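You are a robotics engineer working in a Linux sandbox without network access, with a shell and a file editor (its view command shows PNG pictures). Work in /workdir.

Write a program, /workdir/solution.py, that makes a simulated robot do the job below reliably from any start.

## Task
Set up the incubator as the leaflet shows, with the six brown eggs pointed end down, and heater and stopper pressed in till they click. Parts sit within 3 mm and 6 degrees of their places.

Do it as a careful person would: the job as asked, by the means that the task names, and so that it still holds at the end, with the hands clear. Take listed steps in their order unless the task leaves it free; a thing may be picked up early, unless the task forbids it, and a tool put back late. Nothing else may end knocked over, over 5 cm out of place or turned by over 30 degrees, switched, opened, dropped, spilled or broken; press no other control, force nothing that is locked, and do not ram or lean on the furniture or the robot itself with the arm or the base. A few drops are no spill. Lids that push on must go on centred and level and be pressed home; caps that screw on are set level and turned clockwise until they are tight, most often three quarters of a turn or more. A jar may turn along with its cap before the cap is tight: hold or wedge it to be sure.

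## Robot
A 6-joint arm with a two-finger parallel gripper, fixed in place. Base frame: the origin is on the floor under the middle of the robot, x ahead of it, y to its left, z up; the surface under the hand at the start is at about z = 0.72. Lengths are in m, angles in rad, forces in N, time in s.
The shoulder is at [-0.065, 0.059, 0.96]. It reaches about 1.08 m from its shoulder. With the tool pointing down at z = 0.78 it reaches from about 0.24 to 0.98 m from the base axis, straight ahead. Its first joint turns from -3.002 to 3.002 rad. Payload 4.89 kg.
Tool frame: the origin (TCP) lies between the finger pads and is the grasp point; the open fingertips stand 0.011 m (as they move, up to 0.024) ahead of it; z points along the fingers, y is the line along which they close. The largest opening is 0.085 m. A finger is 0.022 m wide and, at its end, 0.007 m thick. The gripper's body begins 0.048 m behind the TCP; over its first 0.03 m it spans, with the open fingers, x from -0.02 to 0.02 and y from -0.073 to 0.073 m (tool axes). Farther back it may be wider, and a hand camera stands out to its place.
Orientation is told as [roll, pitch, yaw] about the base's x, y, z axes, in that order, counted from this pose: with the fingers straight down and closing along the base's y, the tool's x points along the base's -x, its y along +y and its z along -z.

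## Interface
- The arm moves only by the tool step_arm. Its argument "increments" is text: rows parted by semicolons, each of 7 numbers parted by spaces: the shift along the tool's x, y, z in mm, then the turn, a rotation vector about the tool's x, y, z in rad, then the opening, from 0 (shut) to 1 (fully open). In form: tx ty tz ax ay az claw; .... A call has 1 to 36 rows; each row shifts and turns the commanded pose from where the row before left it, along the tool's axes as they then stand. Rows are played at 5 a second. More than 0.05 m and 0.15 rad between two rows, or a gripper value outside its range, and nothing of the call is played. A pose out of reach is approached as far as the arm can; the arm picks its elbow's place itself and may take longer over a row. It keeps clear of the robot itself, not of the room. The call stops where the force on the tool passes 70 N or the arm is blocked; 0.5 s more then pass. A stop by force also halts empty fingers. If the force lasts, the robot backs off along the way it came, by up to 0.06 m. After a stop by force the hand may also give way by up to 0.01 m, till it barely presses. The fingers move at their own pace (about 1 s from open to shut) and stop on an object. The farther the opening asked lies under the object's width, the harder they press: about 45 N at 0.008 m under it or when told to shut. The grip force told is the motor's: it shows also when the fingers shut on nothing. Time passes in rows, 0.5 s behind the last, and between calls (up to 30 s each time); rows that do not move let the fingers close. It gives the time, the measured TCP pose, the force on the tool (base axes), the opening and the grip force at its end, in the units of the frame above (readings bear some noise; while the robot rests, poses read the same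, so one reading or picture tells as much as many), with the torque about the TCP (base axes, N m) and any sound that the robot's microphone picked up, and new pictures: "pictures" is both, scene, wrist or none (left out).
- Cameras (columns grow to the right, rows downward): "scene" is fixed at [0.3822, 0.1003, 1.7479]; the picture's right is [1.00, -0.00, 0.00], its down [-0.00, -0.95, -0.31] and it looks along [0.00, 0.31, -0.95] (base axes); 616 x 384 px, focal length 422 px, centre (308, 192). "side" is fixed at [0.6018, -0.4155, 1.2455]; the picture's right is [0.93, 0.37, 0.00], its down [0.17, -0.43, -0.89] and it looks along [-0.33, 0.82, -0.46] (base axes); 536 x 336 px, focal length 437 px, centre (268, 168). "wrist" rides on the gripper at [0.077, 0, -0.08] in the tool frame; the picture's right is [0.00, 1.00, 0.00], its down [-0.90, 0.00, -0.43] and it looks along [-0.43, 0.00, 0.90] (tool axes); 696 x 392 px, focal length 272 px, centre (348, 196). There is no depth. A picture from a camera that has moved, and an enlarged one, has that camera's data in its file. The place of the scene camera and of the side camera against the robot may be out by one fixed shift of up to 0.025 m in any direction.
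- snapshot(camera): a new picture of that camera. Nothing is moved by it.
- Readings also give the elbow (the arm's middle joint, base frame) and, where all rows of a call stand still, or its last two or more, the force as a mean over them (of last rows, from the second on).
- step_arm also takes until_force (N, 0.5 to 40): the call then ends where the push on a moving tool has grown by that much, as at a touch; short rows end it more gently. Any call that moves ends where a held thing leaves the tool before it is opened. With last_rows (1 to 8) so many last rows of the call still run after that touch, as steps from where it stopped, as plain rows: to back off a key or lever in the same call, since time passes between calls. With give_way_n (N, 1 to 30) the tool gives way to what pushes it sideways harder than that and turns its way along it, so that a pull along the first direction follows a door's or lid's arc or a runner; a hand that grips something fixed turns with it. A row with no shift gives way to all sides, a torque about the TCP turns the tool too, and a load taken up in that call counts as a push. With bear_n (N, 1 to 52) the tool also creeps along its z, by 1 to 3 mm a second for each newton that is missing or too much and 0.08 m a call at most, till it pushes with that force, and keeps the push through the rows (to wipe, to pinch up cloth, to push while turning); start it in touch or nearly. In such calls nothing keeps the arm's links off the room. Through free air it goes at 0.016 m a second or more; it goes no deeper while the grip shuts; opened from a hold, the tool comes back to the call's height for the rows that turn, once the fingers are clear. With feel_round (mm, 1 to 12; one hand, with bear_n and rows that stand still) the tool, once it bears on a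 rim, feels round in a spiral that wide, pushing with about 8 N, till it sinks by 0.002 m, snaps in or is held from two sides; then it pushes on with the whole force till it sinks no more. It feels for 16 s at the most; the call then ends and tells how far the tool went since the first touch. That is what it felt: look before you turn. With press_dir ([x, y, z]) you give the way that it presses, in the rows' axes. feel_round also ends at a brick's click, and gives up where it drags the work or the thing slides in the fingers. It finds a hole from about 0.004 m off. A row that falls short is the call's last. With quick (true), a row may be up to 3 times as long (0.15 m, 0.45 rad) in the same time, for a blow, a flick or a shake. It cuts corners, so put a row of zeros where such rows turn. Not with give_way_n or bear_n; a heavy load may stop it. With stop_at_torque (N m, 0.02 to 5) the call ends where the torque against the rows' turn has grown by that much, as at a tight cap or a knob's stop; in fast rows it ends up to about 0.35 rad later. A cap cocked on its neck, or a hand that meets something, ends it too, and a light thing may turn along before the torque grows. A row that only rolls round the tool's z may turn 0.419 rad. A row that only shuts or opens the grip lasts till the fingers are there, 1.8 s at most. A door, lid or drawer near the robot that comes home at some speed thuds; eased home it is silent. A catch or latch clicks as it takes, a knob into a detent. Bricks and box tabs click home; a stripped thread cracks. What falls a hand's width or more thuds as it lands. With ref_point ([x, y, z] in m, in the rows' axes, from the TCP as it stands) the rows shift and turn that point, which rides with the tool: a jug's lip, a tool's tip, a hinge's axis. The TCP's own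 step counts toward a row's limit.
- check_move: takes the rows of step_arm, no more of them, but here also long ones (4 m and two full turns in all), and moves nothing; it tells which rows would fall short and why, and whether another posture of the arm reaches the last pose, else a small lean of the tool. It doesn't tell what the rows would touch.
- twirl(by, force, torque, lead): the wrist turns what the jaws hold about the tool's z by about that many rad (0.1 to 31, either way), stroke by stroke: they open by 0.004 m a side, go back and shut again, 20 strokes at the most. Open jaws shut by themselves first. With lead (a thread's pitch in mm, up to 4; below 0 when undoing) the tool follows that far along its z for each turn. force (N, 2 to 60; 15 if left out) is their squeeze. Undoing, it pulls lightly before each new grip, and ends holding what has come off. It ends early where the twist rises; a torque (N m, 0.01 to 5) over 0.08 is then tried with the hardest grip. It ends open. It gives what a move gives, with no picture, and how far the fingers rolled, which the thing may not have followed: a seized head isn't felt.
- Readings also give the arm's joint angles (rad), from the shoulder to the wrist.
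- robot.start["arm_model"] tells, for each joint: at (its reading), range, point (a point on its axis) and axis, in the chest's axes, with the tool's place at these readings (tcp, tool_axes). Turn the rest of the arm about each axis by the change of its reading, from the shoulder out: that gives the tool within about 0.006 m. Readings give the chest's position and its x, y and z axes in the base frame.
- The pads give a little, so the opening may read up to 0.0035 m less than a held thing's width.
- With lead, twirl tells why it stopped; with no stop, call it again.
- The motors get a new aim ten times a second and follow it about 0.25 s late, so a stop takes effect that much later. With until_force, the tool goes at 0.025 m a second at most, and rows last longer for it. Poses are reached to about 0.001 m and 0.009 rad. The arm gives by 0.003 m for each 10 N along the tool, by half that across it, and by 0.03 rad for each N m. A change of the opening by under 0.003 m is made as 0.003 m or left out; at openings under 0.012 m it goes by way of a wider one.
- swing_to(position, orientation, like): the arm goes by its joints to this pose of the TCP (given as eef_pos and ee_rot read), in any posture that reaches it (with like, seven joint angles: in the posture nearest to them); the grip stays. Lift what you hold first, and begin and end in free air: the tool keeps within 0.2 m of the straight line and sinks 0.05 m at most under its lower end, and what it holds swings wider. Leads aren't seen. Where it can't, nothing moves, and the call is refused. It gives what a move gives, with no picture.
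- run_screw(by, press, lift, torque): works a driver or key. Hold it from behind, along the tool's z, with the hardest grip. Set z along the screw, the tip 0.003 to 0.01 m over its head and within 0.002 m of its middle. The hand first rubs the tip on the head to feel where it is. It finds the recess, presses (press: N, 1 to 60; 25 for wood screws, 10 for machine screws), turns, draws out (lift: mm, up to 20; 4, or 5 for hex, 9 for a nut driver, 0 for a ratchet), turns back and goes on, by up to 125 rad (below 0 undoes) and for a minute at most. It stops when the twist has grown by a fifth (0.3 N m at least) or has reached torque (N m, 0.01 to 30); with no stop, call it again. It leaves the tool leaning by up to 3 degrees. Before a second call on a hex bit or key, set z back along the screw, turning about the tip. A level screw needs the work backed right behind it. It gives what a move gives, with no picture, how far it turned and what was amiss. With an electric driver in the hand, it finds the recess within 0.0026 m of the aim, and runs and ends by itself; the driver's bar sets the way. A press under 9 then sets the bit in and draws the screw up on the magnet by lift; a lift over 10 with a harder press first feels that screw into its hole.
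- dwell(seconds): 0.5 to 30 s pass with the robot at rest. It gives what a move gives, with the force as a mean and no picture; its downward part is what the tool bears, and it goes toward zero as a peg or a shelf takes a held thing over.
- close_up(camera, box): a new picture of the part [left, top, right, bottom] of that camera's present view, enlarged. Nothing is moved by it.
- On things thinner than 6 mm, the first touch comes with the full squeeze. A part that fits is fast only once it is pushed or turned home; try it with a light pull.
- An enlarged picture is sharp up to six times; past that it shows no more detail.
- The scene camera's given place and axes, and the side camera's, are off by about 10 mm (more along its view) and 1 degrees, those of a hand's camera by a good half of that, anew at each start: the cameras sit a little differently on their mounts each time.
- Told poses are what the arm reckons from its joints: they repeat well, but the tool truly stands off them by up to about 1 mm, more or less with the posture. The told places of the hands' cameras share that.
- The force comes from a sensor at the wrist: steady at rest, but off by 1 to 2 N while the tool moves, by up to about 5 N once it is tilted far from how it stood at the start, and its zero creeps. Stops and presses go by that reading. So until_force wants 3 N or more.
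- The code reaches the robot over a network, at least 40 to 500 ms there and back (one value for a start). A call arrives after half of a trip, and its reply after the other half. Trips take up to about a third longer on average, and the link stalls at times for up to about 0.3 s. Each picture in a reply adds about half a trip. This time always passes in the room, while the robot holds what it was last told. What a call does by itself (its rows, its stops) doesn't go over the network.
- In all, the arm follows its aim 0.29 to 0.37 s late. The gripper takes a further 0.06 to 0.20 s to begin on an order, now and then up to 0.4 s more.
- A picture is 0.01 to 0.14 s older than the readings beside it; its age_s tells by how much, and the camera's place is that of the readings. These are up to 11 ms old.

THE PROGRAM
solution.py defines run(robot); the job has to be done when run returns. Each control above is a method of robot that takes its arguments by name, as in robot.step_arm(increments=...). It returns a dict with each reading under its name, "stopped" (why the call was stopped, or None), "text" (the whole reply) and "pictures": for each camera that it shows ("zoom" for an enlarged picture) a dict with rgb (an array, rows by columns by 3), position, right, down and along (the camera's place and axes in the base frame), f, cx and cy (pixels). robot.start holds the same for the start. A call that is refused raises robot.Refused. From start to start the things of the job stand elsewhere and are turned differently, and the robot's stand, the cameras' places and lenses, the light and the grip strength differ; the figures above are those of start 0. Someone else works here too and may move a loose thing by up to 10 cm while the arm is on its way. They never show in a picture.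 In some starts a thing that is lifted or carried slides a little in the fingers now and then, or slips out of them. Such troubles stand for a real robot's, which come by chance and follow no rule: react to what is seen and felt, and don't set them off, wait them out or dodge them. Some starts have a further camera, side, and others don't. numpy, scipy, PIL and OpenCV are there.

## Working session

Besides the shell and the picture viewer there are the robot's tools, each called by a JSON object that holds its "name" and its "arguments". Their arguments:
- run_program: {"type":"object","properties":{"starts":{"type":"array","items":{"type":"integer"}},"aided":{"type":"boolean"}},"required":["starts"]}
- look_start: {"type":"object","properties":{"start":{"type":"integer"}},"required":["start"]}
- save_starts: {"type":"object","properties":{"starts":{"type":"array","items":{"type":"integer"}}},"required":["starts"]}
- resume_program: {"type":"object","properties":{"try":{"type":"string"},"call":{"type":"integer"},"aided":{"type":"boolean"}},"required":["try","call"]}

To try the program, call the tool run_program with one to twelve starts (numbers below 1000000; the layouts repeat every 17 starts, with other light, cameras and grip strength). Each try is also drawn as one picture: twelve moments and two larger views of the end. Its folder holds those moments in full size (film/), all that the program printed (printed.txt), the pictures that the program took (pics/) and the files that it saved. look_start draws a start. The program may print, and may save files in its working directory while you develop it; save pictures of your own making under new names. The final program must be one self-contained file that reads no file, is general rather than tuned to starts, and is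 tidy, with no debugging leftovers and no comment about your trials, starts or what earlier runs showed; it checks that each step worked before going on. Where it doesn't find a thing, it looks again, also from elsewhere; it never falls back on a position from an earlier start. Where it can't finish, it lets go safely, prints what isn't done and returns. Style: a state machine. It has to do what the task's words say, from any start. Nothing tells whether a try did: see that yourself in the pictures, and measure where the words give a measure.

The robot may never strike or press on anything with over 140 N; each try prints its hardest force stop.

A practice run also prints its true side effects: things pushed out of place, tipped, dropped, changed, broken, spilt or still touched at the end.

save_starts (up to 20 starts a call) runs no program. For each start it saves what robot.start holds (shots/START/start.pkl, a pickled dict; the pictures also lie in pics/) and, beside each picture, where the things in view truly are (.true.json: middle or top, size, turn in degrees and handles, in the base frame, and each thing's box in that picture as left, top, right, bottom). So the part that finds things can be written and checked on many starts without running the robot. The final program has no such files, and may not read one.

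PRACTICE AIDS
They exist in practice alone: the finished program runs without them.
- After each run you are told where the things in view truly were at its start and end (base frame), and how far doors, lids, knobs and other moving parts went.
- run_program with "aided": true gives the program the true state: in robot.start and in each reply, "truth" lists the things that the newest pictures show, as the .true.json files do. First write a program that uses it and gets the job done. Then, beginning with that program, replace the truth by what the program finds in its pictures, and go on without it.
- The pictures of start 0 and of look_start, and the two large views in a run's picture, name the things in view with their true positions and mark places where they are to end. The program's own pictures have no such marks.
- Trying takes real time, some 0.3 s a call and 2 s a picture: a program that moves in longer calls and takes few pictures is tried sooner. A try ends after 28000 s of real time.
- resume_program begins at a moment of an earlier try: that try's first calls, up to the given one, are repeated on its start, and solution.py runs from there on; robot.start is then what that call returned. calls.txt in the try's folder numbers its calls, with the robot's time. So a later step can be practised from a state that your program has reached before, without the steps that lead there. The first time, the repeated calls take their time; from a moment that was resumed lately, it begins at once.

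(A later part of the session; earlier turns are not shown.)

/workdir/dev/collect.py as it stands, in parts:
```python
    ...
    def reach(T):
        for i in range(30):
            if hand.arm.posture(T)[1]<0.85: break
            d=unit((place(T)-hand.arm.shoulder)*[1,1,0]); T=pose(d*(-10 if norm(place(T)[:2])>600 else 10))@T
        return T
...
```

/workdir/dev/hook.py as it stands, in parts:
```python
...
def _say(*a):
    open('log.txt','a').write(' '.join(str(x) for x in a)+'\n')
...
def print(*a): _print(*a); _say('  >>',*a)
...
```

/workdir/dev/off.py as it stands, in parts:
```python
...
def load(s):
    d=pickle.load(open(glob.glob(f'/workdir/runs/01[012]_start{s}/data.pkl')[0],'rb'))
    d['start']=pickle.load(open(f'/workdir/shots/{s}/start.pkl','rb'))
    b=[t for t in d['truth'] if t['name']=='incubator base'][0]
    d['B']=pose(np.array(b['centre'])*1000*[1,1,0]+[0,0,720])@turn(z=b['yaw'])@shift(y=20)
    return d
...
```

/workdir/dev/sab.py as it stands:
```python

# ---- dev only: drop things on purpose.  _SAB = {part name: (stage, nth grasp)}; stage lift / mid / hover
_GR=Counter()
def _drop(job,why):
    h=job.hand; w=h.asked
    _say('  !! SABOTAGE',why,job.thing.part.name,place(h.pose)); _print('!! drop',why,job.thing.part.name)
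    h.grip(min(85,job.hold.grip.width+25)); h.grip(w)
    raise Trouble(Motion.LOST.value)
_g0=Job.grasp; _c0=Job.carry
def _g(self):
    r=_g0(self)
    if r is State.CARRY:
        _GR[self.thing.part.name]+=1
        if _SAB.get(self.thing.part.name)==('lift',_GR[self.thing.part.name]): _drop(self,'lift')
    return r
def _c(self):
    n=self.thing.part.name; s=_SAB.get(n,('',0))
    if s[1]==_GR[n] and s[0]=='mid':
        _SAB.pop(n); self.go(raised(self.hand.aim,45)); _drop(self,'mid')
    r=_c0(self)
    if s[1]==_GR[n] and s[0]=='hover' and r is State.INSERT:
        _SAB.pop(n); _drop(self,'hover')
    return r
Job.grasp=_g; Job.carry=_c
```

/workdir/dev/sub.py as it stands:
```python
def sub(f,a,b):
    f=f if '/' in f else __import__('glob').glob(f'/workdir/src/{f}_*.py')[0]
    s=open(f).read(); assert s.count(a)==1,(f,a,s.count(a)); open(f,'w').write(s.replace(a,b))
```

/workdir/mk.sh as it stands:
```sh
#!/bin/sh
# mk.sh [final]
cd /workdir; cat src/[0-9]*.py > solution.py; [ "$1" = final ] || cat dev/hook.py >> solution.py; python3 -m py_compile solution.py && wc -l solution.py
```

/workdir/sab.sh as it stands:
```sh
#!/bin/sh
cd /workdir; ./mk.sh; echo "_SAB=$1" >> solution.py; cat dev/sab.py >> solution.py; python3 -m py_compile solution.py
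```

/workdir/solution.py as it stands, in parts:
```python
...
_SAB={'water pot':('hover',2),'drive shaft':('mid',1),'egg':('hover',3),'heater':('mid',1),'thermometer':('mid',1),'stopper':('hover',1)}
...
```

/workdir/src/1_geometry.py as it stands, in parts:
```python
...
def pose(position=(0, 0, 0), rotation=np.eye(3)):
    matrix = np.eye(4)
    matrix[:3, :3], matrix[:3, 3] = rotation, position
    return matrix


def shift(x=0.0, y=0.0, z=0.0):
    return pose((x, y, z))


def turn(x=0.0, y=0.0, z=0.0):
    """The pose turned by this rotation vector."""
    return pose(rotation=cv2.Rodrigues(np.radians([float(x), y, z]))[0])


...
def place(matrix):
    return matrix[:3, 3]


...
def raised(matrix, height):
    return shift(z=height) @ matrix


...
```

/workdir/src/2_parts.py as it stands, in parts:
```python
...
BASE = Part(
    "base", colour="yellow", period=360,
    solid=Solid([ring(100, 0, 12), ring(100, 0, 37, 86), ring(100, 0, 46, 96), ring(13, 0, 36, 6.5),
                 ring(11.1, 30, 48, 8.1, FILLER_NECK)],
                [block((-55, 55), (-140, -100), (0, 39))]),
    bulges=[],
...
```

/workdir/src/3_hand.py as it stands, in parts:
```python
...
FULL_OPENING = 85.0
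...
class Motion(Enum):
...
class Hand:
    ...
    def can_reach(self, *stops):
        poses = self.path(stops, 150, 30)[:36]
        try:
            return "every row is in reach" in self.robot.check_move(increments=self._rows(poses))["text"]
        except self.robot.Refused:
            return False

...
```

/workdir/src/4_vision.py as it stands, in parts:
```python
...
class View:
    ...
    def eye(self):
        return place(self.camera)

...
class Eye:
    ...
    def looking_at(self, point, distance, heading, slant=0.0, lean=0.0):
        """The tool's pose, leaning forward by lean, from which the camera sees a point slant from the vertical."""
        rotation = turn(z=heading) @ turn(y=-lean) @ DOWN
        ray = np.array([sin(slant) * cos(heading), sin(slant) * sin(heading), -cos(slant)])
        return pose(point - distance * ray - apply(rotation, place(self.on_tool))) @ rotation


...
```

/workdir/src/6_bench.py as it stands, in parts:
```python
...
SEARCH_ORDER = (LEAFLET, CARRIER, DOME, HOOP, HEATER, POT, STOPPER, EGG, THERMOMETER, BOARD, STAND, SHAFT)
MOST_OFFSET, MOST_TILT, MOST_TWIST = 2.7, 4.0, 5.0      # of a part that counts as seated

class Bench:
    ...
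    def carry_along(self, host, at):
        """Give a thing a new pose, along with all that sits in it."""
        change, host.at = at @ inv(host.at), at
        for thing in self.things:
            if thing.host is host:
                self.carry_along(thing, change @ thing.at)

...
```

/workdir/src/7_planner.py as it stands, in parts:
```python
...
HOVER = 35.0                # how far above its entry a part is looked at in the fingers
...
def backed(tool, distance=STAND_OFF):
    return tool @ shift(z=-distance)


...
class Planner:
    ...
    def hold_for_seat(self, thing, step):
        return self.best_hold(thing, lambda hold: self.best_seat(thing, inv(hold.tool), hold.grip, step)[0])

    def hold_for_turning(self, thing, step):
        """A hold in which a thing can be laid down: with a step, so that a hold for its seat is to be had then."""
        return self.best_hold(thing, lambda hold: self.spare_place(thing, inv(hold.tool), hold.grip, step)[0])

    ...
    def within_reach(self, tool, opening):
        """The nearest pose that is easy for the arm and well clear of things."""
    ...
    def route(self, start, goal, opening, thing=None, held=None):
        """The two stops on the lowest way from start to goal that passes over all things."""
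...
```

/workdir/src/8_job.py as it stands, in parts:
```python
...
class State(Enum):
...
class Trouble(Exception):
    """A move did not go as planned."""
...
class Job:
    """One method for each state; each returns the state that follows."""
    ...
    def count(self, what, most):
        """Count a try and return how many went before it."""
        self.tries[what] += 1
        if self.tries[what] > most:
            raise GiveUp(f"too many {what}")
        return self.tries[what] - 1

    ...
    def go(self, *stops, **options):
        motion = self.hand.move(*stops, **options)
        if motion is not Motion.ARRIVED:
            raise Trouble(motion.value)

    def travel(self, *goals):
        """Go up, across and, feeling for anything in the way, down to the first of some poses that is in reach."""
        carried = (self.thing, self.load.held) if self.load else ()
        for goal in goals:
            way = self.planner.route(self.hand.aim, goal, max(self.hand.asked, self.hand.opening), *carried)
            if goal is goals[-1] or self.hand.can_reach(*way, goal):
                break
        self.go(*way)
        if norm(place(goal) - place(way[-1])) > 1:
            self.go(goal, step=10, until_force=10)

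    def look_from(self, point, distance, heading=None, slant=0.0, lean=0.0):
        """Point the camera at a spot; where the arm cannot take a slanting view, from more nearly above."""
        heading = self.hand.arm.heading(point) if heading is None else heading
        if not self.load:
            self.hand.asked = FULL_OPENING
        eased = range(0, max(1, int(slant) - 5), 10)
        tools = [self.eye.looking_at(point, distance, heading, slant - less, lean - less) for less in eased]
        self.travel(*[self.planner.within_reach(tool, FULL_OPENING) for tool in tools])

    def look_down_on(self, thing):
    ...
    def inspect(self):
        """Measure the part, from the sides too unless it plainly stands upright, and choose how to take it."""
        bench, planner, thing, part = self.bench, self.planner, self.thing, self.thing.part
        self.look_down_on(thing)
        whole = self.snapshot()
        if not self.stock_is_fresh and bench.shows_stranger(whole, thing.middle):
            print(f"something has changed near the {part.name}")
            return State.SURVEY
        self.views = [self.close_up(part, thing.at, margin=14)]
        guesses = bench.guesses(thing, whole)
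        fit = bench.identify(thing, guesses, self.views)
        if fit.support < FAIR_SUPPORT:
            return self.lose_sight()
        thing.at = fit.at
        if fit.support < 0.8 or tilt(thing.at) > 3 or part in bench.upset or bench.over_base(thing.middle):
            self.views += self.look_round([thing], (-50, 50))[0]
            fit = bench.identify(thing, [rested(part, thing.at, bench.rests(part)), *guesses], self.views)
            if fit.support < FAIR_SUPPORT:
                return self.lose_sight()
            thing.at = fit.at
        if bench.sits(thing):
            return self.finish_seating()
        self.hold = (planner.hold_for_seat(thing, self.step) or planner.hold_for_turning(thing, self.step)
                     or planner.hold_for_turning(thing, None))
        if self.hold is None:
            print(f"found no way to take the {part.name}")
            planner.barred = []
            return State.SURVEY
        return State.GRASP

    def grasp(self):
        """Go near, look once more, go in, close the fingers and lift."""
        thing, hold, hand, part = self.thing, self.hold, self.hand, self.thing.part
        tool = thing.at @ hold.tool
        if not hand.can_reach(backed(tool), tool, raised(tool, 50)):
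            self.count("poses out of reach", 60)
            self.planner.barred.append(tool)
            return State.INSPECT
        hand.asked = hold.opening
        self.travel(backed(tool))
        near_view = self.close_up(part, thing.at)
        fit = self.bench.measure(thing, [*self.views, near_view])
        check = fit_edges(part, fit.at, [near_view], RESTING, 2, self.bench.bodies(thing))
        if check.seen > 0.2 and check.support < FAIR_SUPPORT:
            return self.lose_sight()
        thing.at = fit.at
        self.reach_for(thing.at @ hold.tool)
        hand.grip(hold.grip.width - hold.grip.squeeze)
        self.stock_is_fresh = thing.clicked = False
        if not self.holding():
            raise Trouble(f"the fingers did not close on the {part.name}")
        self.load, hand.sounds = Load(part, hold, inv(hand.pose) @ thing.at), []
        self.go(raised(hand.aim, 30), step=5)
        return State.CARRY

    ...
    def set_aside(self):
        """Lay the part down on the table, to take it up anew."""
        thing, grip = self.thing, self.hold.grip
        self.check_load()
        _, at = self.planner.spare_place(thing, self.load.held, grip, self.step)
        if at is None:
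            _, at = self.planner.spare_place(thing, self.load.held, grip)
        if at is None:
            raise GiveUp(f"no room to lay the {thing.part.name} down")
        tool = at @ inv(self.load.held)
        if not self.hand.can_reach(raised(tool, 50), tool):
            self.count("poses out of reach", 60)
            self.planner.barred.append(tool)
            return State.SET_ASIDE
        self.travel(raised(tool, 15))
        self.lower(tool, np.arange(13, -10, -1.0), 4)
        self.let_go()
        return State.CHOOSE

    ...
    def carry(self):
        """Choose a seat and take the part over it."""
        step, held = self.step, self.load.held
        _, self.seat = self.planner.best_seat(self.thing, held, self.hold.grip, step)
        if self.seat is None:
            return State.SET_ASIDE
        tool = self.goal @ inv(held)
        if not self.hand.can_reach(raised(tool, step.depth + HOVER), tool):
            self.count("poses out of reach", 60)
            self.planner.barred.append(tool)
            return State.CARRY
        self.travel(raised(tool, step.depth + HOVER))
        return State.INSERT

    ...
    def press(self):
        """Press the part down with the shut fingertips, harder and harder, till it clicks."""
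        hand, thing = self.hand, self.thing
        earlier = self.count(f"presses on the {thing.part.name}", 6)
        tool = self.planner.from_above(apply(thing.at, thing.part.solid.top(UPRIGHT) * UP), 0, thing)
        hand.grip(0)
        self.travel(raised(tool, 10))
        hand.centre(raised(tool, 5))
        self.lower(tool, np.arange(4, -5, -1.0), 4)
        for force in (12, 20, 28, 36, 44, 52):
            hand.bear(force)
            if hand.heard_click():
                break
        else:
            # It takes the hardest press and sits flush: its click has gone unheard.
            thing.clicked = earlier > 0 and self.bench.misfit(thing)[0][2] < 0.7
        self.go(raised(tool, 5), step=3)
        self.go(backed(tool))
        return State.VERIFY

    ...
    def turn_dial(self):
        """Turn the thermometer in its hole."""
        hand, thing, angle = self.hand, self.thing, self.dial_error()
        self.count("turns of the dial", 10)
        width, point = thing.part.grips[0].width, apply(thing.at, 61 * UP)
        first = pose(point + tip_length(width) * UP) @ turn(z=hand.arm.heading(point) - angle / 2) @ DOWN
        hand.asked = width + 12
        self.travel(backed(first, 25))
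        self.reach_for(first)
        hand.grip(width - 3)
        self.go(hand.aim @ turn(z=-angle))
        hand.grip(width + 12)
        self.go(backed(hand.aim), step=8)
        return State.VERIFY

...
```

{"name": "run_program", "arguments": {"starts": [115,116,109,110], "aided": true}}

```text
start 115: the program ran to its end; ended at 1126 s after 682 calls; force stops 0; side effects: none; picture: runs/034_start115/film.png
truly, at the start (base frame, m): incubator base middle [0.556, 0.483, 0.744], turned -45.0 degrees; blue water pot middle [0.416, 0.391, 0.73], turned 41.0 degrees; blue water pot middle [0.459, 0.33, 0.73], turned 40.0 degrees; stem thermometer middle [0.331, 0.44, 0.737], turned -163.0 degrees; brown egg middle [0.507, 0.27, 0.747], turned -17.0 degrees; brown egg middle [0.626, 0.337, 0.755], turned -45.0 degrees; clear dome middle [0.452, 0.695, 0.77], turned -50.0 degrees; brown egg middle [0.672, 0.291, 0.755], turned -45.0 degrees; brown egg middle [0.736, 0.169, 0.747], turned -74.0 degrees; white egg carrier middle [0.779, 0.388, 0.74], turned -50.0 degrees; brown egg middle [0.719, 0.244, 0.755], turned -45.0 degrees; black drive shaft middle [0.426, 0.516, 0.761], turned -45.0 degrees; brown egg middle [0.563, 0.225, 0.747], turned 5.0 degrees; yellow heater middle [0.317, 0.578, 0.742], turned 23.0 degrees; blue filler stopper middle [0.221, 0.564, 0.73], turned -1.0 degrees
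truly, at the end (base frame, m): incubator base middle [0.556, 0.483, 0.744], turned -45.0 degrees; blue water pot middle [0.537, 0.531, 0.742], turned -45.0 degrees; blue water pot middle [0.604, 0.463, 0.742], turned -45.0 degrees; stem thermometer middle [0.571, 0.498, 0.857], turned -45.0 degrees; brown egg middle [0.589, 0.554, 0.788], turned 7.0 degrees; brown egg middle [0.63, 0.511, 0.788], turned 29.0 degrees; clear dome middle [0.571, 0.497, 0.807], turned -74.0 degrees; brown egg middle [0.513, 0.483, 0.788], turned 57.0 degrees; brown egg middle [0.554, 0.439, 0.788], turned -28.0 degrees; white egg carrier middle [0.571, 0.497, 0.776], turned -47.0 degrees; brown egg middle [0.531, 0.541, 0.788], turned -34.0 degrees; black drive shaft middle [0.571, 0.497, 0.771], turned -46.0 degrees; brown egg middle [0.612, 0.453, 0.788], turned 17.0 degrees; yellow heater middle [0.571, 0.497, 0.863], turned 33.0 degrees; blue filler stopper middle [0.506, 0.39, 0.771], turned -8.0 degrees; incubator parts board middle [0.349, 0.55, 0.743], turned -45.0 degrees
!! drop hover water pot
carry: the part has slipped out of the fingers
!! drop mid drive shaft
carry: the part has slipped out of the fingers
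!! drop hover egg
carry: the part has slipped out of the fingers
!! drop mid heater
carry: the part has slipped out of the fingers
!! drop mid thermometer
carry: the part has slipped out of the fingers
!! drop hover stopper
carry: the part has slipped out of the fingers
the incubator is set up
TRUTH [('base', 0), ('pot', 0), ('pot', 0), ('thermometer', 0), ('egg', 3), ('egg', 1), ('dome', 0), ('egg', 0), ('egg', 2), ('carrier', 0), ('egg', 0), ('shaft', 0), ('egg', 1), ('heater', 0), ('stopper', 0), ('board', 0)]

start 116: the program ran to its end; ended at 1091 s after 701 calls; force stops 0; side effects: none; picture: runs/034_start116/film.png
truly, at the start (base frame, m): incubator base middle [0.415, 0.483, 0.744], turned -45.0 degrees; blue water pot middle [0.157, 0.459, 0.73], turned 58.0 degrees; blue water pot middle [0.341, 0.301, 0.73], turned -75.0 degrees; stem thermometer middle [0.089, 0.538, 0.737], turned -144.0 degrees; brown egg middle [0.429, 0.202, 0.747], turned -131.0 degrees; brown egg middle [0.484, 0.337, 0.755], turned -45.0 degrees; clear dome middle [0.321, 0.703, 0.77], turned -48.0 degrees; brown egg middle [0.531, 0.291, 0.755], turned -45.0 degrees; brown egg middle [0.492, 0.151, 0.747], turned -74.0 degrees; white egg carrier middle [0.634, 0.396, 0.74], turned -43.0 degrees; brown egg middle [0.614, 0.202, 0.747], turned 147.0 degrees; black drive shaft middle [0.285, 0.515, 0.761], turned -45.0 degrees; brown egg middle [0.484, 0.244, 0.755], turned -45.0 degrees; yellow heater middle [0.182, 0.583, 0.742], turned 3.0 degrees; blue filler stopper middle [0.26, 0.39, 0.73], turned -95.0 degrees; wooden egg stand middle [0.508, 0.267, 0.732], turned -45.0 degrees
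truly, at the end (base frame, m): incubator base middle [0.415, 0.483, 0.744], turned -45.0 degrees; blue water pot middle [0.463, 0.463, 0.742], turned -45.0 degrees; blue water pot middle [0.395, 0.531, 0.742], turned -45.0 degrees; stem thermometer middle [0.427, 0.495, 0.857], turned -46.0 degrees; brown egg middle [0.446, 0.555, 0.788], turned -81.0 degrees; brown egg middle [0.488, 0.512, 0.788], turned 29.0 degrees; clear dome middle [0.428, 0.496, 0.807], turned -63.0 degrees; brown egg middle [0.372, 0.482, 0.788], turned 59.0 degrees; brown egg middle [0.472, 0.454, 0.788], turned -77.0 degrees; white egg carrier middle [0.43, 0.497, 0.776], turned -45.0 degrees; brown egg middle [0.414, 0.439, 0.788], turned -154.0 degrees; black drive shaft middle [0.43, 0.497, 0.771], turned -45.0 degrees; brown egg middle [0.388, 0.54, 0.788], turned -44.0 degrees; yellow heater middle [0.428, 0.496, 0.863], turned -63.0 degrees; blue filler stopper middle [0.364, 0.39, 0.771], turned -97.0 degrees; incubator parts board middle [0.205, 0.556, 0.743], turned -45.0 degrees
the water pot has slid 6 mm in the fingers
!! drop hover water pot
carry: the part has slipped out of the fingers
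!! drop mid drive shaft
carry: the part has slipped out of the fingers
grasp: the fingers met something at the egg carrier
!! drop hover egg
carry: the part has slipped out of the fingers
the egg does not seem to sit well
!! drop mid heater
carry: the part has slipped out of the fingers
!! drop mid thermometer
carry: the part has slipped out of the fingers
the thermometer has slid 6 mm in the fingers
!! drop hover stopper
carry: the part has slipped out of the fingers
the incubator is set up
TRUTH [('base', 0), ('pot', 0), ('pot', 0), ('thermometer', 0), ('egg', 0), ('egg', 0), ('dome', 0), ('egg', 0), ('egg', 3), ('carrier', 0), ('egg', 0), ('shaft', 0), ('egg', 0), ('heater', 0), ('stopper', 0), ('board', 0)]

start 109: the program ran to its end; ended at 1026 s after 616 calls; force stops 0; side effects: none; picture: runs/034_start109/film.png
truly, at the start (base frame, m): incubator base middle [0.415, 0.483, 0.744], turned -45.0 degrees; blue water pot middle [0.268, 0.376, 0.73], turned 42.0 degrees; blue water pot middle [0.336, 0.34, 0.73], turned 48.0 degrees; stem thermometer middle [0.108, 0.499, 0.737], turned 123.0 degrees; brown egg middle [0.438, 0.291, 0.755], turned -45.0 degrees; brown egg middle [0.484, 0.337, 0.755], turned -45.0 degrees; clear dome middle [0.32, 0.722, 0.77], turned -53.0 degrees; brown egg middle [0.531, 0.291, 0.755], turned -45.0 degrees; brown egg middle [0.46, 0.169, 0.747], turned -159.0 degrees; white egg carrier middle [0.655, 0.382, 0.74], turned -25.0 degrees; brown egg middle [0.615, 0.183, 0.747], turned 33.0 degrees; black drive shaft middle [0.29, 0.53, 0.761], turned -46.0 degrees; brown egg middle [0.484, 0.244, 0.755], turned -45.0 degrees; yellow heater middle [0.2, 0.617, 0.742], turned -160.0 degrees;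 blue filler stopper middle [0.142, 0.546, 0.731], turned -109.0 degrees; wooden egg stand middle [0.508, 0.267, 0.732], turned -45.0 degrees
truly, at the end (base frame, m): incubator base middle [0.415, 0.483, 0.744], turned -45.0 degrees; blue water pot middle [0.464, 0.463, 0.742], turned -45.0 degrees; blue water pot middle [0.395, 0.531, 0.742], turned 135.0 degrees; stem thermometer middle [-0.101, 0.212, 0.082], turned -42.0 degrees; brown egg middle [0.389, 0.54, 0.788], turned -30.0 degrees; brown egg middle [0.488, 0.511, 0.788], turned 27.0 degrees; clear dome middle [0.429, 0.498, 0.807], turned -72.0 degrees; brown egg middle [0.372, 0.483, 0.788], turned 54.0 degrees; brown egg middle [0.413, 0.439, 0.788], turned -110.0 degrees; white egg carrier middle [0.43, 0.497, 0.776], turned 13.0 degrees; brown egg middle [0.447, 0.554, 0.788], turned 72.0 degrees; black drive shaft middle [0.43, 0.497, 0.771], turned -45.0 degrees; brown egg middle [0.472, 0.453, 0.788], turned -22.0 degrees; yellow heater middle [0.429, 0.498, 0.863], turned 175.0 degrees; blue filler stopper middle [0.142, 0.546, 0.731], turned -109.0 degrees; wooden plunger middle [0.163, 0.876, 0.789], turned -45.0 degrees
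!! drop hover water pot
carry: the part has slipped out of the fingers
!! drop mid drive shaft
carry: the part has slipped out of the fingers
!! drop hover egg
carry: the part has slipped out of the fingers
!! drop mid heater
carry: the part has slipped out of the fingers
!! drop mid thermometer
carry: the part has slipped out of the fingers
no thermometer is to be seen
no thermometer is to be seen
no thermometer is to be seen
no thermometer is to be seen
no thermometer is to be seen
no thermometer is to be seen
no thermometer is to be seen
no thermometer is to be seen
no thermometer is to be seen
no thermometer is to be seen
no thermometer is to be seen
giving up: too many tries at thermometer 1
not done: thermometer, stopper
TRUTH [('base', 0), ('pot', 0), ('pot', 0), ('thermometer', 180), ('egg', 0), ('egg', 0), ('dome', 0), ('egg', 1), ('egg', 1), ('carrier', 0), ('egg', 1), ('shaft', 1), ('egg', 0), ('heater', 0), ('stopper', 59), ('plunger', 0)]

start 110: the program ran to its end; ended at 1532 s after 821 calls; force stops 0; side effects: none; picture: runs/034_start110/film.png
truly, at the start (base frame, m): incubator base middle [0.553, 0.472, 0.744], turned -45.0 degrees; blue water pot middle [0.39, 0.379, 0.73], turned 11.0 degrees; blue water pot middle [0.452, 0.33, 0.73], turned -59.0 degrees; stem thermometer middle [0.34, 0.437, 0.731], turned -77.0 degrees; brown egg middle [0.502, 0.268, 0.747], turned 127.0 degrees; brown egg middle [0.627, 0.646, 0.747], turned -57.0 degrees; clear dome middle [0.444, 0.708, 0.77], turned -41.0 degrees; brown egg middle [0.672, 0.291, 0.755], turned -45.0 degrees; brown egg middle [0.721, 0.17, 0.747], turned 138.0 degrees; white egg carrier middle [0.776, 0.405, 0.74], turned -47.0 degrees; brown egg middle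 [0.761, 0.211, 0.747], turned 47.0 degrees; black drive shaft middle [0.426, 0.516, 0.761], turned -45.0 degrees; brown egg middle [0.553, 0.207, 0.747], turned -26.0 degrees; yellow heater middle [0.241, 0.534, 0.736], turned 60.0 degrees; blue filler stopper middle [0.38, 0.477, 0.736], turned -45.0 degrees; incubator parts board middle [0.346, 0.556, 0.743], turned -45.0 degrees
truly, at the end (base frame, m): incubator base middle [0.553, 0.472, 0.744], turned -45.0 degrees; blue water pot middle [0.602, 0.451, 0.742], turned -45.0 degrees; blue water pot middle [0.534, 0.52, 0.742], turned -47.0 degrees; stem thermometer middle [0.455, 0.628, 0.737], turned 120.0 degrees; brown egg middle [0.51, 0.47, 0.788], turned 142.0 degrees; brown egg middle [0.584, 0.542, 0.788], turned -114.0 degrees; clear dome middle [0.567, 0.486, 0.807], turned -62.0 degrees; brown egg middle [0.552, 0.427, 0.788], turned -75.0 degrees; brown egg middle [0.609, 0.442, 0.788], turned 167.0 degrees; white egg carrier middle [0.568, 0.485, 0.776], turned -46.0 degrees; brown egg middle [0.526, 0.528, 0.788], turned 127.0 degrees; black drive shaft middle [0.568, 0.485, 0.771], turned -45.0 degrees; brown egg middle [0.626, 0.5, 0.788], turned -20.0 degrees; yellow heater middle [0.567, 0.486, 0.863], turned 36.0 degrees; blue filler stopper middle [0.38, 0.475, 0.736], turned -45.0 degrees; wooden egg stand middle [0.649, 0.267, 0.732], turned -45.0 degrees
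!! drop hover water pot
carry: the part has slipped out of the fingers
!! drop mid drive shaft
carry: the part has slipped out of the fingers
!! drop hover egg
carry: the part has slipped out of the fingers
the egg is not where it was
the egg does not seem to sit well
!! drop mid heater
carry: the part has slipped out of the fingers
!! drop mid thermometer
carry: the part has slipped out of the fingers
grasp: a pose was out of reach
grasp: a pose was out of reach
grasp: a pose was out of reach
grasp: a pose was out of reach
grasp: a pose was out of reach
grasp: a pose was out of reach
grasp: a pose was out of reach
grasp: a pose was out of reach
grasp: a pose was out of reach
grasp: a pose was out of reach
giving up: too many tries at thermometer 1
not done: thermometer, stopper
TRUTH [('base', 0), ('pot', 0), ('pot', 0), ('thermometer', 90), ('egg', 0), ('egg', 0), ('dome', 0), ('egg', 0), ('egg', 1), ('carrier', 0), ('egg', 0), ('shaft', 1), ('egg', 2), ('heater', 0), ('stopper', 0), ('stand', 0)]
```

```bash
cd /workdir; awk '/SABOTAGE mid thermometer/{p=1} p' runs/034_start110/log.txt | cut -c1-260 | sed -n 4,18p; echo ====; grep -B9 "met something at the egg carrier" runs/034_start116/log.txt | cut -c1-200; echo; grep "sits \(dome\|heater\|thermo\|stopper\)\|bear_n" runs/034_start116/log.txt | cut -c1-150; echo; for d in runs/0{28,29,31,34}*; do echo "$d $(for p in dome heater thermometer stopper; do grep "sits $p" $d/log.txt | tail -1 | sed 's/.*\[/[/; s/tilt.*//' | tr -s ' ' | tr -d '\n'; done)"; done
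```

```text
SURVEY call567 t879 thermometer w48.3/0 
CHOOSE call575 t890 thermometer w85.1/0 
INSPECT call575 t890 thermometer w85.1/0 
   fit#422 thermometer sup 0.96 seen 0.89 at [290.04 473.99 756.55] moved [ 3.91  5.44 19.62] tilt 180.0 turned [-119.12   13.34 -118.81]
   fit#423 thermometer sup 0.97 seen 0.89 at [290.07 474.04 755.86] moved [0.65 1.26 0.87] tilt 180.0 turned [-0.   -0.01 10.  ]
   fit#424 thermometer sup 0.95 seen 0.89 at [290.07 474.14 755.76] moved [ 3.95  5.58 18.84] tilt 179.9 turned [-115.1     0.62 -111.67]
   fit#425 thermometer sup 0.96 seen 0.89 at [290.05 474.11 755.83] moved [-0.02  0.07 -0.03] tilt 180.0 turned [-0.01 -0.    2.75]
GRASP call584 t919 thermometer w85.1/0 lean120 o20 g6/5
   call587 t957 {'until_force': 10} pos [316.3 523.4 781.8] F [0.4, -0.3, 0.2] w20.1/0 
   fit#426 thermometer sup 0.96 seen 0.85 at [290.08 474.18 755.73] moved [ 0.03  0.06 -0.1 ] tilt 180.0 turned [-0.01 -0.    0.14]
   fit#427 thermometer sup 0.98 seen 0.74 at [290.36 474.82 756.74] moved [0.28 0.64 1.01] tilt 180.0 turned [ 0.   -0.    7.29]
   call589 t961 {'until_force': 5} pos [298.5 488.5 759.4] F [0.5, 0.3, 0.6] w20.1/0 
CARRY call594 t968 thermometer w5.7/18 
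SET_ASIDE call594 t968 thermometer w5.7/18 
   load#428 [1.00 [ 0.37  0.5  -0.21] 0.0] [1.00 [ 1.12  0.54 -1.25] 0.5] slide 0.7
====
   fit#160 drive shaft sup 0.92 seen 0.77 at [430.35 497.37 770.58] moved [ 0.45  0.   -0.05] tilt 0.0 turned [-0.   -0.   -0.04]
   sits drive shaft True [ 0.32  0.32 -0.05] tilt 0.0 twist -0.2
CHOOSE call144 t242 drive shaft w84.7/0 
INSPECT call144 t242 egg carrier w84.7/0 
   fit#161 egg carrier sup 0.97 seen 0.96 at [635.22 396.15 739.67] moved [-0.17  0.07  2.61] tilt 0.0 turned [-0.   -0.   -0.02]
GRASP call147 t244 egg carrier w84.7/0 lean0 o44 g30/13
   fit#162 egg carrier sup 0.96 seen 0.88 at [635.15 396.18 739.93] moved [-0.06  0.03  0.25] tilt 0.0 turned [-0. -0. -0.]
   fit#163 egg carrier sup 0.95 seen 0.80 at [635.09 396.21 740.07] moved [-0.06  0.03  0.14] tilt 0.0 turned [-0. -0. -0.]
   call151 t252 {'until_force': 5} pos [635.3 396.5 761.8] F [0.4, 0.1, 0.7] w44.8/0 stopped in row 13: F
  >> grasp: the fingers met something at the egg carrier

   sits dome True [ 0.04 -0.49 -0.1 ] tilt 0.0 twist 0.0
   sits heater True [-0.54 -0.07  1.43] tilt 0.0 twist 0.0
   call539 t808 {'bear_n': 12} pos [431.1 497.2 904.4] F [0.9, -1.6, 10.5] w0.0/29 
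   call540 t810 {'bear_n': 20} pos [431.2 497.2 904.3] F [-0.5, -2.8, 19.2] w0.0/29 
   call541 t813 {'bear_n': 28} pos [431.2 497.3 904.1] F [-1.8, -3.8, 27.4] w0.0/29 
   call542 t815 {'bear_n': 36} pos [431.  497.1 903.2] F [-2.2, -5.2, 34.3] w0.0/29 heard: snap
   sits heater True [ 0.12 -0.19  0.15] tilt 0.0 twist 0.0
   call606 t944 {'bear_n': 5, 'feel_round': 3, 'press_dir': [0.7637, -0.0026, 0.6456]} pos [413.2 484.4 926.1] F [1.3, -1.4, 3.3] w33.3/38 the tool we
   call613 t963 {'bear_n': 5, 'feel_round': 3, 'press_dir': [0.7695, 0.0013, 0.6387]} pos [413.9 485.4 903.4] F [1.4, -1.9, 3.5] w33.3/38 the tool wen
   sits thermometer True [ 0.56 -0.07 -0.15] tilt 0.0 twist 0.0
   sits thermometer True [ 0.3  -0.28 -0.57] tilt 0.0 twist 0.0
   sits stopper True [ 0.43 -0.13  1.41] tilt 0.0 twist 0.0
   call671 t1066 {'bear_n': 12} pos [365.3 390.2 806.1] F [-0.7, -1.7, 12.2] w0.0/29 
   call672 t1069 {'bear_n': 20} pos [365.2 390.  804.9] F [-2.6, -3.2, 20.6] w0.0/30 heard: snap
   sits stopper True [0.45 0.05 0.51] tilt 0.0 twist 0.0
   sits dome True [ 0.86 -2.13 -0.56] tilt 0.2 twist 0.0
   sits heater True [-0.04 -0.3   0.01] tilt 0.0 twist 0.0
   sits thermometer True [-0.06 -0.09  0.03] tilt 0.0 twist 0.0
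   sits stopper True [ 1.01  0.13 -0.66] tilt 0.0 twist 0.0

runs/028_start24 [ 0.03 -0.24 -0.02] [ 0. -0.15 -0.05] [0.53 0.08 0.26] [-0.14 0.05 -0.02] 
runs/028_start25 [0.12 0.23 0.06] [-0.1 -0.06 -0.16] [-0.11 -0.92 0.24] [-0.27 -0.19 0.48] 
runs/028_start26 [-0.46 -0.34 0.13] [-0.1 0.08 -0.13] [-0.69 0.27 0.02] [-0.03 0.19 0.43] 
runs/028_start30 [-0.33 -0.49 -0.01] [ 0.04 -0.01 -0.09] [0.42 0.23 0.14] [-0.18 0.3 -0.09] 
runs/029_start100 [-0.55 -0.05 -0.16] [ 0.1 -0.08 -0.08] [-0.64 0.06 -0. ] [-0.12 -0.22 0.07] 
runs/029_start101 [-0.03 1.45 -0.13] [-0.03 -0.02 -0.06] [-0.65 0.38 0.09] [0.73 0.45 0.04] 
runs/029_start102 [ 0.03 0.37 -0.39] [-0.16 0.14 0.09] [-0.18 0.71 -0.2 ] [-0.39 -0.09 -0.18] 
runs/029_start103 [-0.8 -0.81 0.3 ] [-0.07 0.09 -0.27] [-0.61 0.14 0.2 ] [0.47 0.32 0.3 ] 
runs/029_start104 [ 0.4 -0.78 0.19] [-0.08 -0.17 -0.08] [-0.55 -0.03 0.06] [0.82 0.2 0.47] 
runs/029_start105 [ 0.42 0.14 -0.41] [0.09 0.12 0.19] [-0.39 -0.26 -0. ] [-70.67 13.25 -22.38] 
runs/029_start106 
runs/029_start107 [ 0.04 0.71 -0.31] [-0.04 -0.18 0.11] [0.18 0.89 0.32] [-0.11 -0.28 0.23] 
runs/029_start108 [ 0.72 0.06 -0.46] [-0.07 -0.38 -0.1 ] [-0.16 0.06 0.17] [ 0.99 0.44 -1.12] 
runs/029_start112 [ 0.75 -0.15 0.25] [-0.08 -0.1 -0.16] [-0.49 -0.2 0.23] [-0.25 -0.18 0.8 ] 
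runs/029_start113 [ 0.5 -0.64 0.23] [-0.32 0.12 -0.28] [ 0.26 0.53 -0.06] [0. 0.15 0.81] 
runs/029_start114 [-0.33 -0.06 -0.18] [-0.01 -0.06 0.21] [-0.46 -0.46 -0.12] [0.12 0.17 0.19] 
runs/031_start102 
runs/031_start105 [ 0.51 0.26 -0.03] [ 0.03 -0.1 -0.05] [-0.54 -0.06 0.11] [ 0.54 -0. 0.38] 
runs/031_start113 [ 0.4 -0.44 0.09] [-0.37 -0.11 0.31] 
runs/031_start3 
runs/034_start109 [-0.47 0.28 -0.1 ] [-0.05 -0.22 0.26] 
runs/034_start110 [-0.2 -0.32 0.11] [-0.07 0.16 0.08] 
runs/034_start115 [ 0.03 0.25 -0.01] [-0.04 -0.1 -0.09] [-0.31 0.41 0.21] [-0.35 0.06 0.27] 
runs/034_start116 [ 0.86 -2.13 -0.56] [-0.04 -0.3 0.01] [-0.06 -0.09 0.03] [ 1.01 0.13 -0.66] 
```

```bash
cd /workdir && grep -A12 "met something at the egg carrier" runs/034_start116/log.txt | cut -c1-200; echo ====; awk '/SABOTAGE mid thermometer/{p=1} p' runs/034_start110/log.txt | cut -c1-330 | sed -n 19,42p
```

```text
  >> grasp: the fingers met something at the egg carrier
RECOVER call151 t252 egg carrier w44.8/0 
SURVEY call153 t255 egg carrier w52.8/0 
CHOOSE call161 t266 egg carrier w85.1/0 
INSPECT call161 t266 egg carrier w85.1/0 
   fit#197 egg carrier sup 0.97 seen 0.96 at [694.19 353.11 740.13] moved [-0.23  0.2   2.88] tilt 0.0 turned [-0.   -0.    0.02]
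GRASP call164 t278 egg carrier w85.1/0 lean0 o44 g30/13
   fit#198 egg carrier sup 0.96 seen 0.88 at [694.24 353.24 739.97] moved [ 0.05  0.13 -0.17] tilt 0.0 turned [-0.   -0.   -0.01]
   fit#199 egg carrier sup 0.95 seen 0.80 at [694.29 353.38 739.85] moved [ 0.05  0.13 -0.11] tilt 0.0 turned [-0.   -0.   -0.01]
   call168 t286 {'until_force': 5} pos [694.1 353.1 757.5] F [0.3, 0.2, -0.4] w44.5/0 
CARRY call171 t290 egg carrier w30.0/38 
INSERT call173 t293 egg carrier w30.0/38 
   load#200 [0.84 [ 0.    0.26 -0.03] 0.0] [0.86 [ 0.15  0.26 -0.02] 0.0] slide 0.3
====
   call598 t980 {'until_force': 10} pos [453.1 625.2 768.3] F [-1.3, 0.9, -0.5] w5.7/19 
   call599 t984 {'until_force': 4} pos [451.6 625.3 753.8] F [-1.3, 0.8, 0.3] w5.7/18 stopped in row 18: F
CHOOSE call601 t988 thermometer w14.1/0 
INSPECT call601 t988 thermometer w14.1/0 
   fit#429 thermometer sup 0.94 seen 0.82 at [454.47 627.49 736.57] moved [-0.09  0.43 -0.08] tilt 90.0 turned [-0.    0.   -0.07]
   fit#430 thermometer sup 0.92 seen 0.82 at [454.44 627.47 736.74] moved [  2.1    1.45 -19.19] tilt 90.1 turned [ 32.22 -84.22  13.99]
   fit#431 thermometer sup 0.97 seen 0.85 at [454.62 627.5  736.64] moved [0.15 0.01 0.08] tilt 90.0 turned [-0.    0.01  0.04]
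   fit#432 thermometer sup 0.97 seen 0.85 at [454.61 627.51 736.65] moved [  2.27   1.49 -19.28] tilt 90.1 turned [ 27.72 -86.06  18.91]
GRASP call610 t1002 thermometer w85.1/0 lean60 o48 g34/8
   call612 t1012 {} pos [503.7 654.3 868. ] F [-0.2, -0.7, 0.5] w48.3/0 out of reach, approached as far as the arm can: row 13 (row 13: joint 3 at its end (1 is at the shoulder); short by 0.004 m and 0.035 rad)
  >> grasp: a pose was out of reach
RECOVER call612 t1012 thermometer w48.3/0 
   call614 t1015 {} pos [504.4 653.5 870.9] F [0.1, -1.1, 0.1] w56.2/0 out of reach, approached as far as the arm can: row 1 (row 1: joint 3 at its end (1 is at the shoulder); short by 0.005 m and 0.0 rad)
SURVEY call614 t1015 thermometer w56.2/0 
CHOOSE call622 t1026 thermometer w85.1/0 
INSPECT call622 t1026 thermometer w85.1/0 
   call624 t1044 {'until_force': 10} pos [496.9 667.7 873. ] F [-0.2, 0.0, -0.2] w85.1/0 
   fit#460 thermometer sup 0.92 seen 0.82 at [454.46 627.8  736.43] moved [-0.41  1.27  0.49] tilt 90.0 turned [-0.    0.   -1.66]
   fit#461 thermometer sup 0.92 seen 0.83 at [454.49 627.82 736.29] moved [  1.84   2.34 -19.64] tilt 90.3 turned [-87.36 -77.24 114.8 ]
   fit#462 thermometer sup 0.96 seen 0.85 at [454.48 627.68 736.6 ] moved [-0.01 -0.14  0.3 ] tilt 90.0 turned [-0.01  0.01 -0.02]
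   fit#463 thermometer sup 0.96 seen 0.84 at [454.47 627.67 736.65] moved [  1.82   2.19 -19.28] tilt 90.1 turned [-82.66 -79.74 111.65]
GRASP call632 t1053 thermometer w85.1/0 lean60 o48 g34/8
   call634 t1064 {} pos [505.1 653.6 869. ] F [0.1, -1.0, 0.6] w48.3/0 out of reach, approached as far as the arm can: row 13 (row 13: joint 3 at its end (1 is at the shoulder); short by 0.004 m and 0.035 rad)
  >> grasp: a pose was out of reach
```

```bash
cd /workdir && python3 - <<'E'
exec(open('dev/sub.py').read())
sub('6','MOST_OFFSET, MOST_TILT, MOST_TWIST = 2.7,','MOST_OFFSET, MOST_TILT, MOST_TWIST = 3.0,')
sub('8','''    def travel(self, *goals):
        """Go up, across and, feeling for anything in the way, down to the first of some poses that is in reach."""
        carried = (self.thing, self.load.held) if self.load else ()
        for goal in goals:
            way = self.planner.route(self.hand.aim, goal, max(self.hand.asked, self.hand.opening), *carried)
            if goal is goals[-1] or self.hand.can_reach(*way, goal):
                break
        self.go(*way)
        if norm(place(goal) - place(way[-1])) > 1:
            self.go(goal, step=10, until_force=10)
''','''    def travel(self, goal, *onward):
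        """Go up, across and, feeling for anything in the way, down to a pose.

        Nothing moves, and False is returned, if the way there or to the onward poses is out of reach.
        """
        carried = (self.thing, self.load.held) if self.load else ()
        way = self.planner.route(self.hand.aim, goal, max(self.hand.asked, self.hand.opening), *carried)
        if not self.hand.can_reach(*way, goal, *onward):
            return False
        self.go(*way)
        if norm(place(goal) - place(way[-1])) > 1:
            self.go(goal, step=10, until_force=10)
        return True

    def bar(self, tool):
        """Keep the planner from choosing a pose that the arm cannot get to."""
        self.count("poses out of reach", 80)
        self.planner.barred.append(tool)
''')
sub('8','''        """Point the camera at a spot; where the arm cannot take a slanting view, from more nearly above."""''','''        """Point the camera at a spot; where the arm cannot do that, from more nearly above or from aside."""''')
sub('8','''        eased = range(0, max(1, int(slant) - 5), 10)
        tools = [self.eye.looking_at(point, distance, heading, slant - less, lean - less) for less in eased]
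        self.travel(*[self.planner.within_reach(tool, FULL_OPENING) for tool in tools])
''','''        for aside, less in product((0, 30, -30), (0, 10, 20, 30)):
            tool = self.eye.looking_at(point, distance, heading + aside, slant - less, lean - less)
            if self.travel(self.planner.within_reach(tool, FULL_OPENING)):
                return
        raise Trouble(Motion.SHORT.value)
''')
sub('8','''        if not hand.can_reach(backed(tool), tool, raised(tool, 50)):
            self.count("poses out of reach", 60)
            self.planner.barred.append(tool)
            return State.INSPECT
        hand.asked = hold.opening
        self.travel(backed(tool))
''','''        hand.asked = hold.opening
        if not self.travel(backed(tool), tool, raised(tool, 50)):
            self.bar(tool)
            return self.choose_hold()
''')
sub('8','''        self.hold = (planner.hold_for_seat(thing, self.step) or planner.hold_for_turning(thing, self.step)
                     or planner.hold_for_turning(thing, None))
        if self.hold is None:
            print(f"found no way to take the {part.name}")
''','''        return self.choose_hold()

    def choose_hold(self):
        """A hold that serves for the seat or, failing that, one in which the part can be laid down better."""
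        planner, thing = self.planner, self.thing
        self.hold = (planner.hold_for_seat(thing, self.step) or planner.hold_for_turning(thing, self.step)
                     or planner.hold_for_turning(thing, None))
        if self.hold is None:
            print(f"found no way to take the {thing.part.name}")
''')
sub('8','''        bench, planner, thing, part = self.bench, self.planner, self.thing, self.thing.part
''','''        bench, thing, part = self.bench, self.thing, self.thing.part
''')
sub('8','''        if not self.hand.can_reach(raised(tool, 50), tool):
            self.count("poses out of reach", 60)
            self.planner.barred.append(tool)
            return State.SET_ASIDE
        self.travel(raised(tool, 15))
''','''        if not self.travel(raised(tool, 15), tool, backed(tool)):
            self.bar(tool)
            return State.SET_ASIDE
''')
sub('8','''        if not self.hand.can_reach(raised(tool, step.depth + HOVER), tool):
            self.count("poses out of reach", 60)
            self.planner.barred.append(tool)
            return State.CARRY
        self.travel(raised(tool, step.depth + HOVER))
''','''        if not self.travel(raised(tool, step.depth + HOVER), tool, backed(tool)):
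            self.bar(tool)
            return State.CARRY
''')
sub('8','''        self.travel(raised(tool, 10))
        hand.centre''','''        if not self.travel(raised(tool, 10)):
            raise Trouble(Motion.SHORT.value)
        hand.centre''')
sub('8','''        self.travel(backed(first, 25))
        self.reach_for''','''        if not self.travel(backed(first, 25)):
            raise Trouble(Motion.SHORT.value)
        self.reach_for''')
E
cat >> dev/sab.py <<'E'
_c1=Job.carry
def _c2(self):
    n=self.thing.part.name; s=_SAB.get(n,('',0))
    if s[1]==_GR[n] and s[0]=='base':
        _SAB.pop(n); b=self.bench; _print('!! fake base move',n); _say('  !! FAKE BASE')
        b.carry_along(b.base,shift(*s[2][:2])@b.base.at@turn(z=s[2][2]))
    return _c1(self)
Job.carry=_c2
E
for d in runs/03[14]*; do awk -v d=$d '/SABOTAGE/{p=$4; w=$3} p&&/^GRASP/{print d,w,p,last; p=""} /fit#/{if(!best||$0~/tilt/) last=$0}' $d/log.txt | sed 's/ fit#[0-9]* //; s/sup.*at \[/[/; s/moved.*tilt/tilt/; s/turned.*//' | awk '{$1="";printf "%s;",$0}'; echo; done | tr -s ' ' | cut -c1-520
./sab.sh "{'water pot':('base',1,(50,-40,12)),'egg carrier':('hover',1),'egg':('base',4,(-20,25,-8)),'dome':('mid',1),'heater':('hover',1),'stopper':('base',1,(40,40,15))}"
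```

```text
 lift water water pot [256.53 333.46 731.76] tilt 174.7; lift drive drive shaft [245.49 476.65 731.33] tilt 90.0; lift egg egg carrier [603.41 357.48 740.14] tilt 0.0;
 lift water water pot [248.41 368.56 730.35] tilt 178.6; lift drive drive shaft [332.6 469.21 732.45] tilt 93.2; lift egg egg carrier [679.3 357.71 739.52] tilt 0.0; lift dome dome [347.1 666.19 769.54] tilt 0.0; lift heater heater [ 90.73 506.37 745.92] tilt 180.0; lift thermometer thermometer [208.82 544.76 757.83] tilt 180.0; lift stopper stopper [234.35 455.04 743. ] tilt 180.0;
 lift water water pot [374.89 281.37 730.75] tilt 180.0; lift drive drive shaft [355.61 450.1 741.2 ] tilt 90.0; lift egg egg carrier [714.97 322.47 739.73] tilt 0.0; lift dome dome [391.65 622.12 769.35] tilt 0.0; lift heater heater [234.38 465.36 751.69] tilt 180.0;
 lift water water pot [253.44 366.33 731.4 ] tilt 178.5; lift drive drive shaft [334.91 472.77 728.53] tilt 90.0; lift egg egg carrier [680.02 357.31 740.4 ] tilt 0.0;
 hover water drive shaft [288.29 529.54 761.13] tilt 1.9; mid drive drive shaft [288.69 530. 760.7 ] tilt 0.1; hover egg egg [473.83 451.34 785.13] tilt 22.2; mid heater heater [197.82 613.54 741.73] tilt 0.1;
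 hover water drive shaft [425.23 514.46 761.84] tilt 1.9; mid drive drive shaft [426.17 515.28 760.85] tilt 0.2; hover egg egg [760.62 210.72 748.04] tilt 0.1; mid heater heater [238.29 532.79 736.39] tilt 0.0; mid thermometer thermometer [290.05 474.11 755.83] tilt 180.0;
 hover water drive shaft [424.3 515.58 761.28] tilt 1.8; mid drive drive shaft [424.74 516.6 760.32] tilt 0.1; hover egg egg [615. 451.62 784.81] tilt 26.9; mid heater heater [316.03 573.43 741.61] tilt 0.1; mid thermometer thermometer [272.64 480.06 755.46] tilt 180.0;
 hover water drive shaft [284.67 515.12 761.46] tilt 1.8; mid drive drive shaft [285.21 515.83 760.89] tilt 0.5; hover egg egg [485.14 243.89 755.7 ] tilt 0.1; mid heater heater [182.14 582.25 742.42] tilt 0.1; mid thermometer thermometer [145.93 500.07 730.61] tilt 76.0;
2101 solution.py
```

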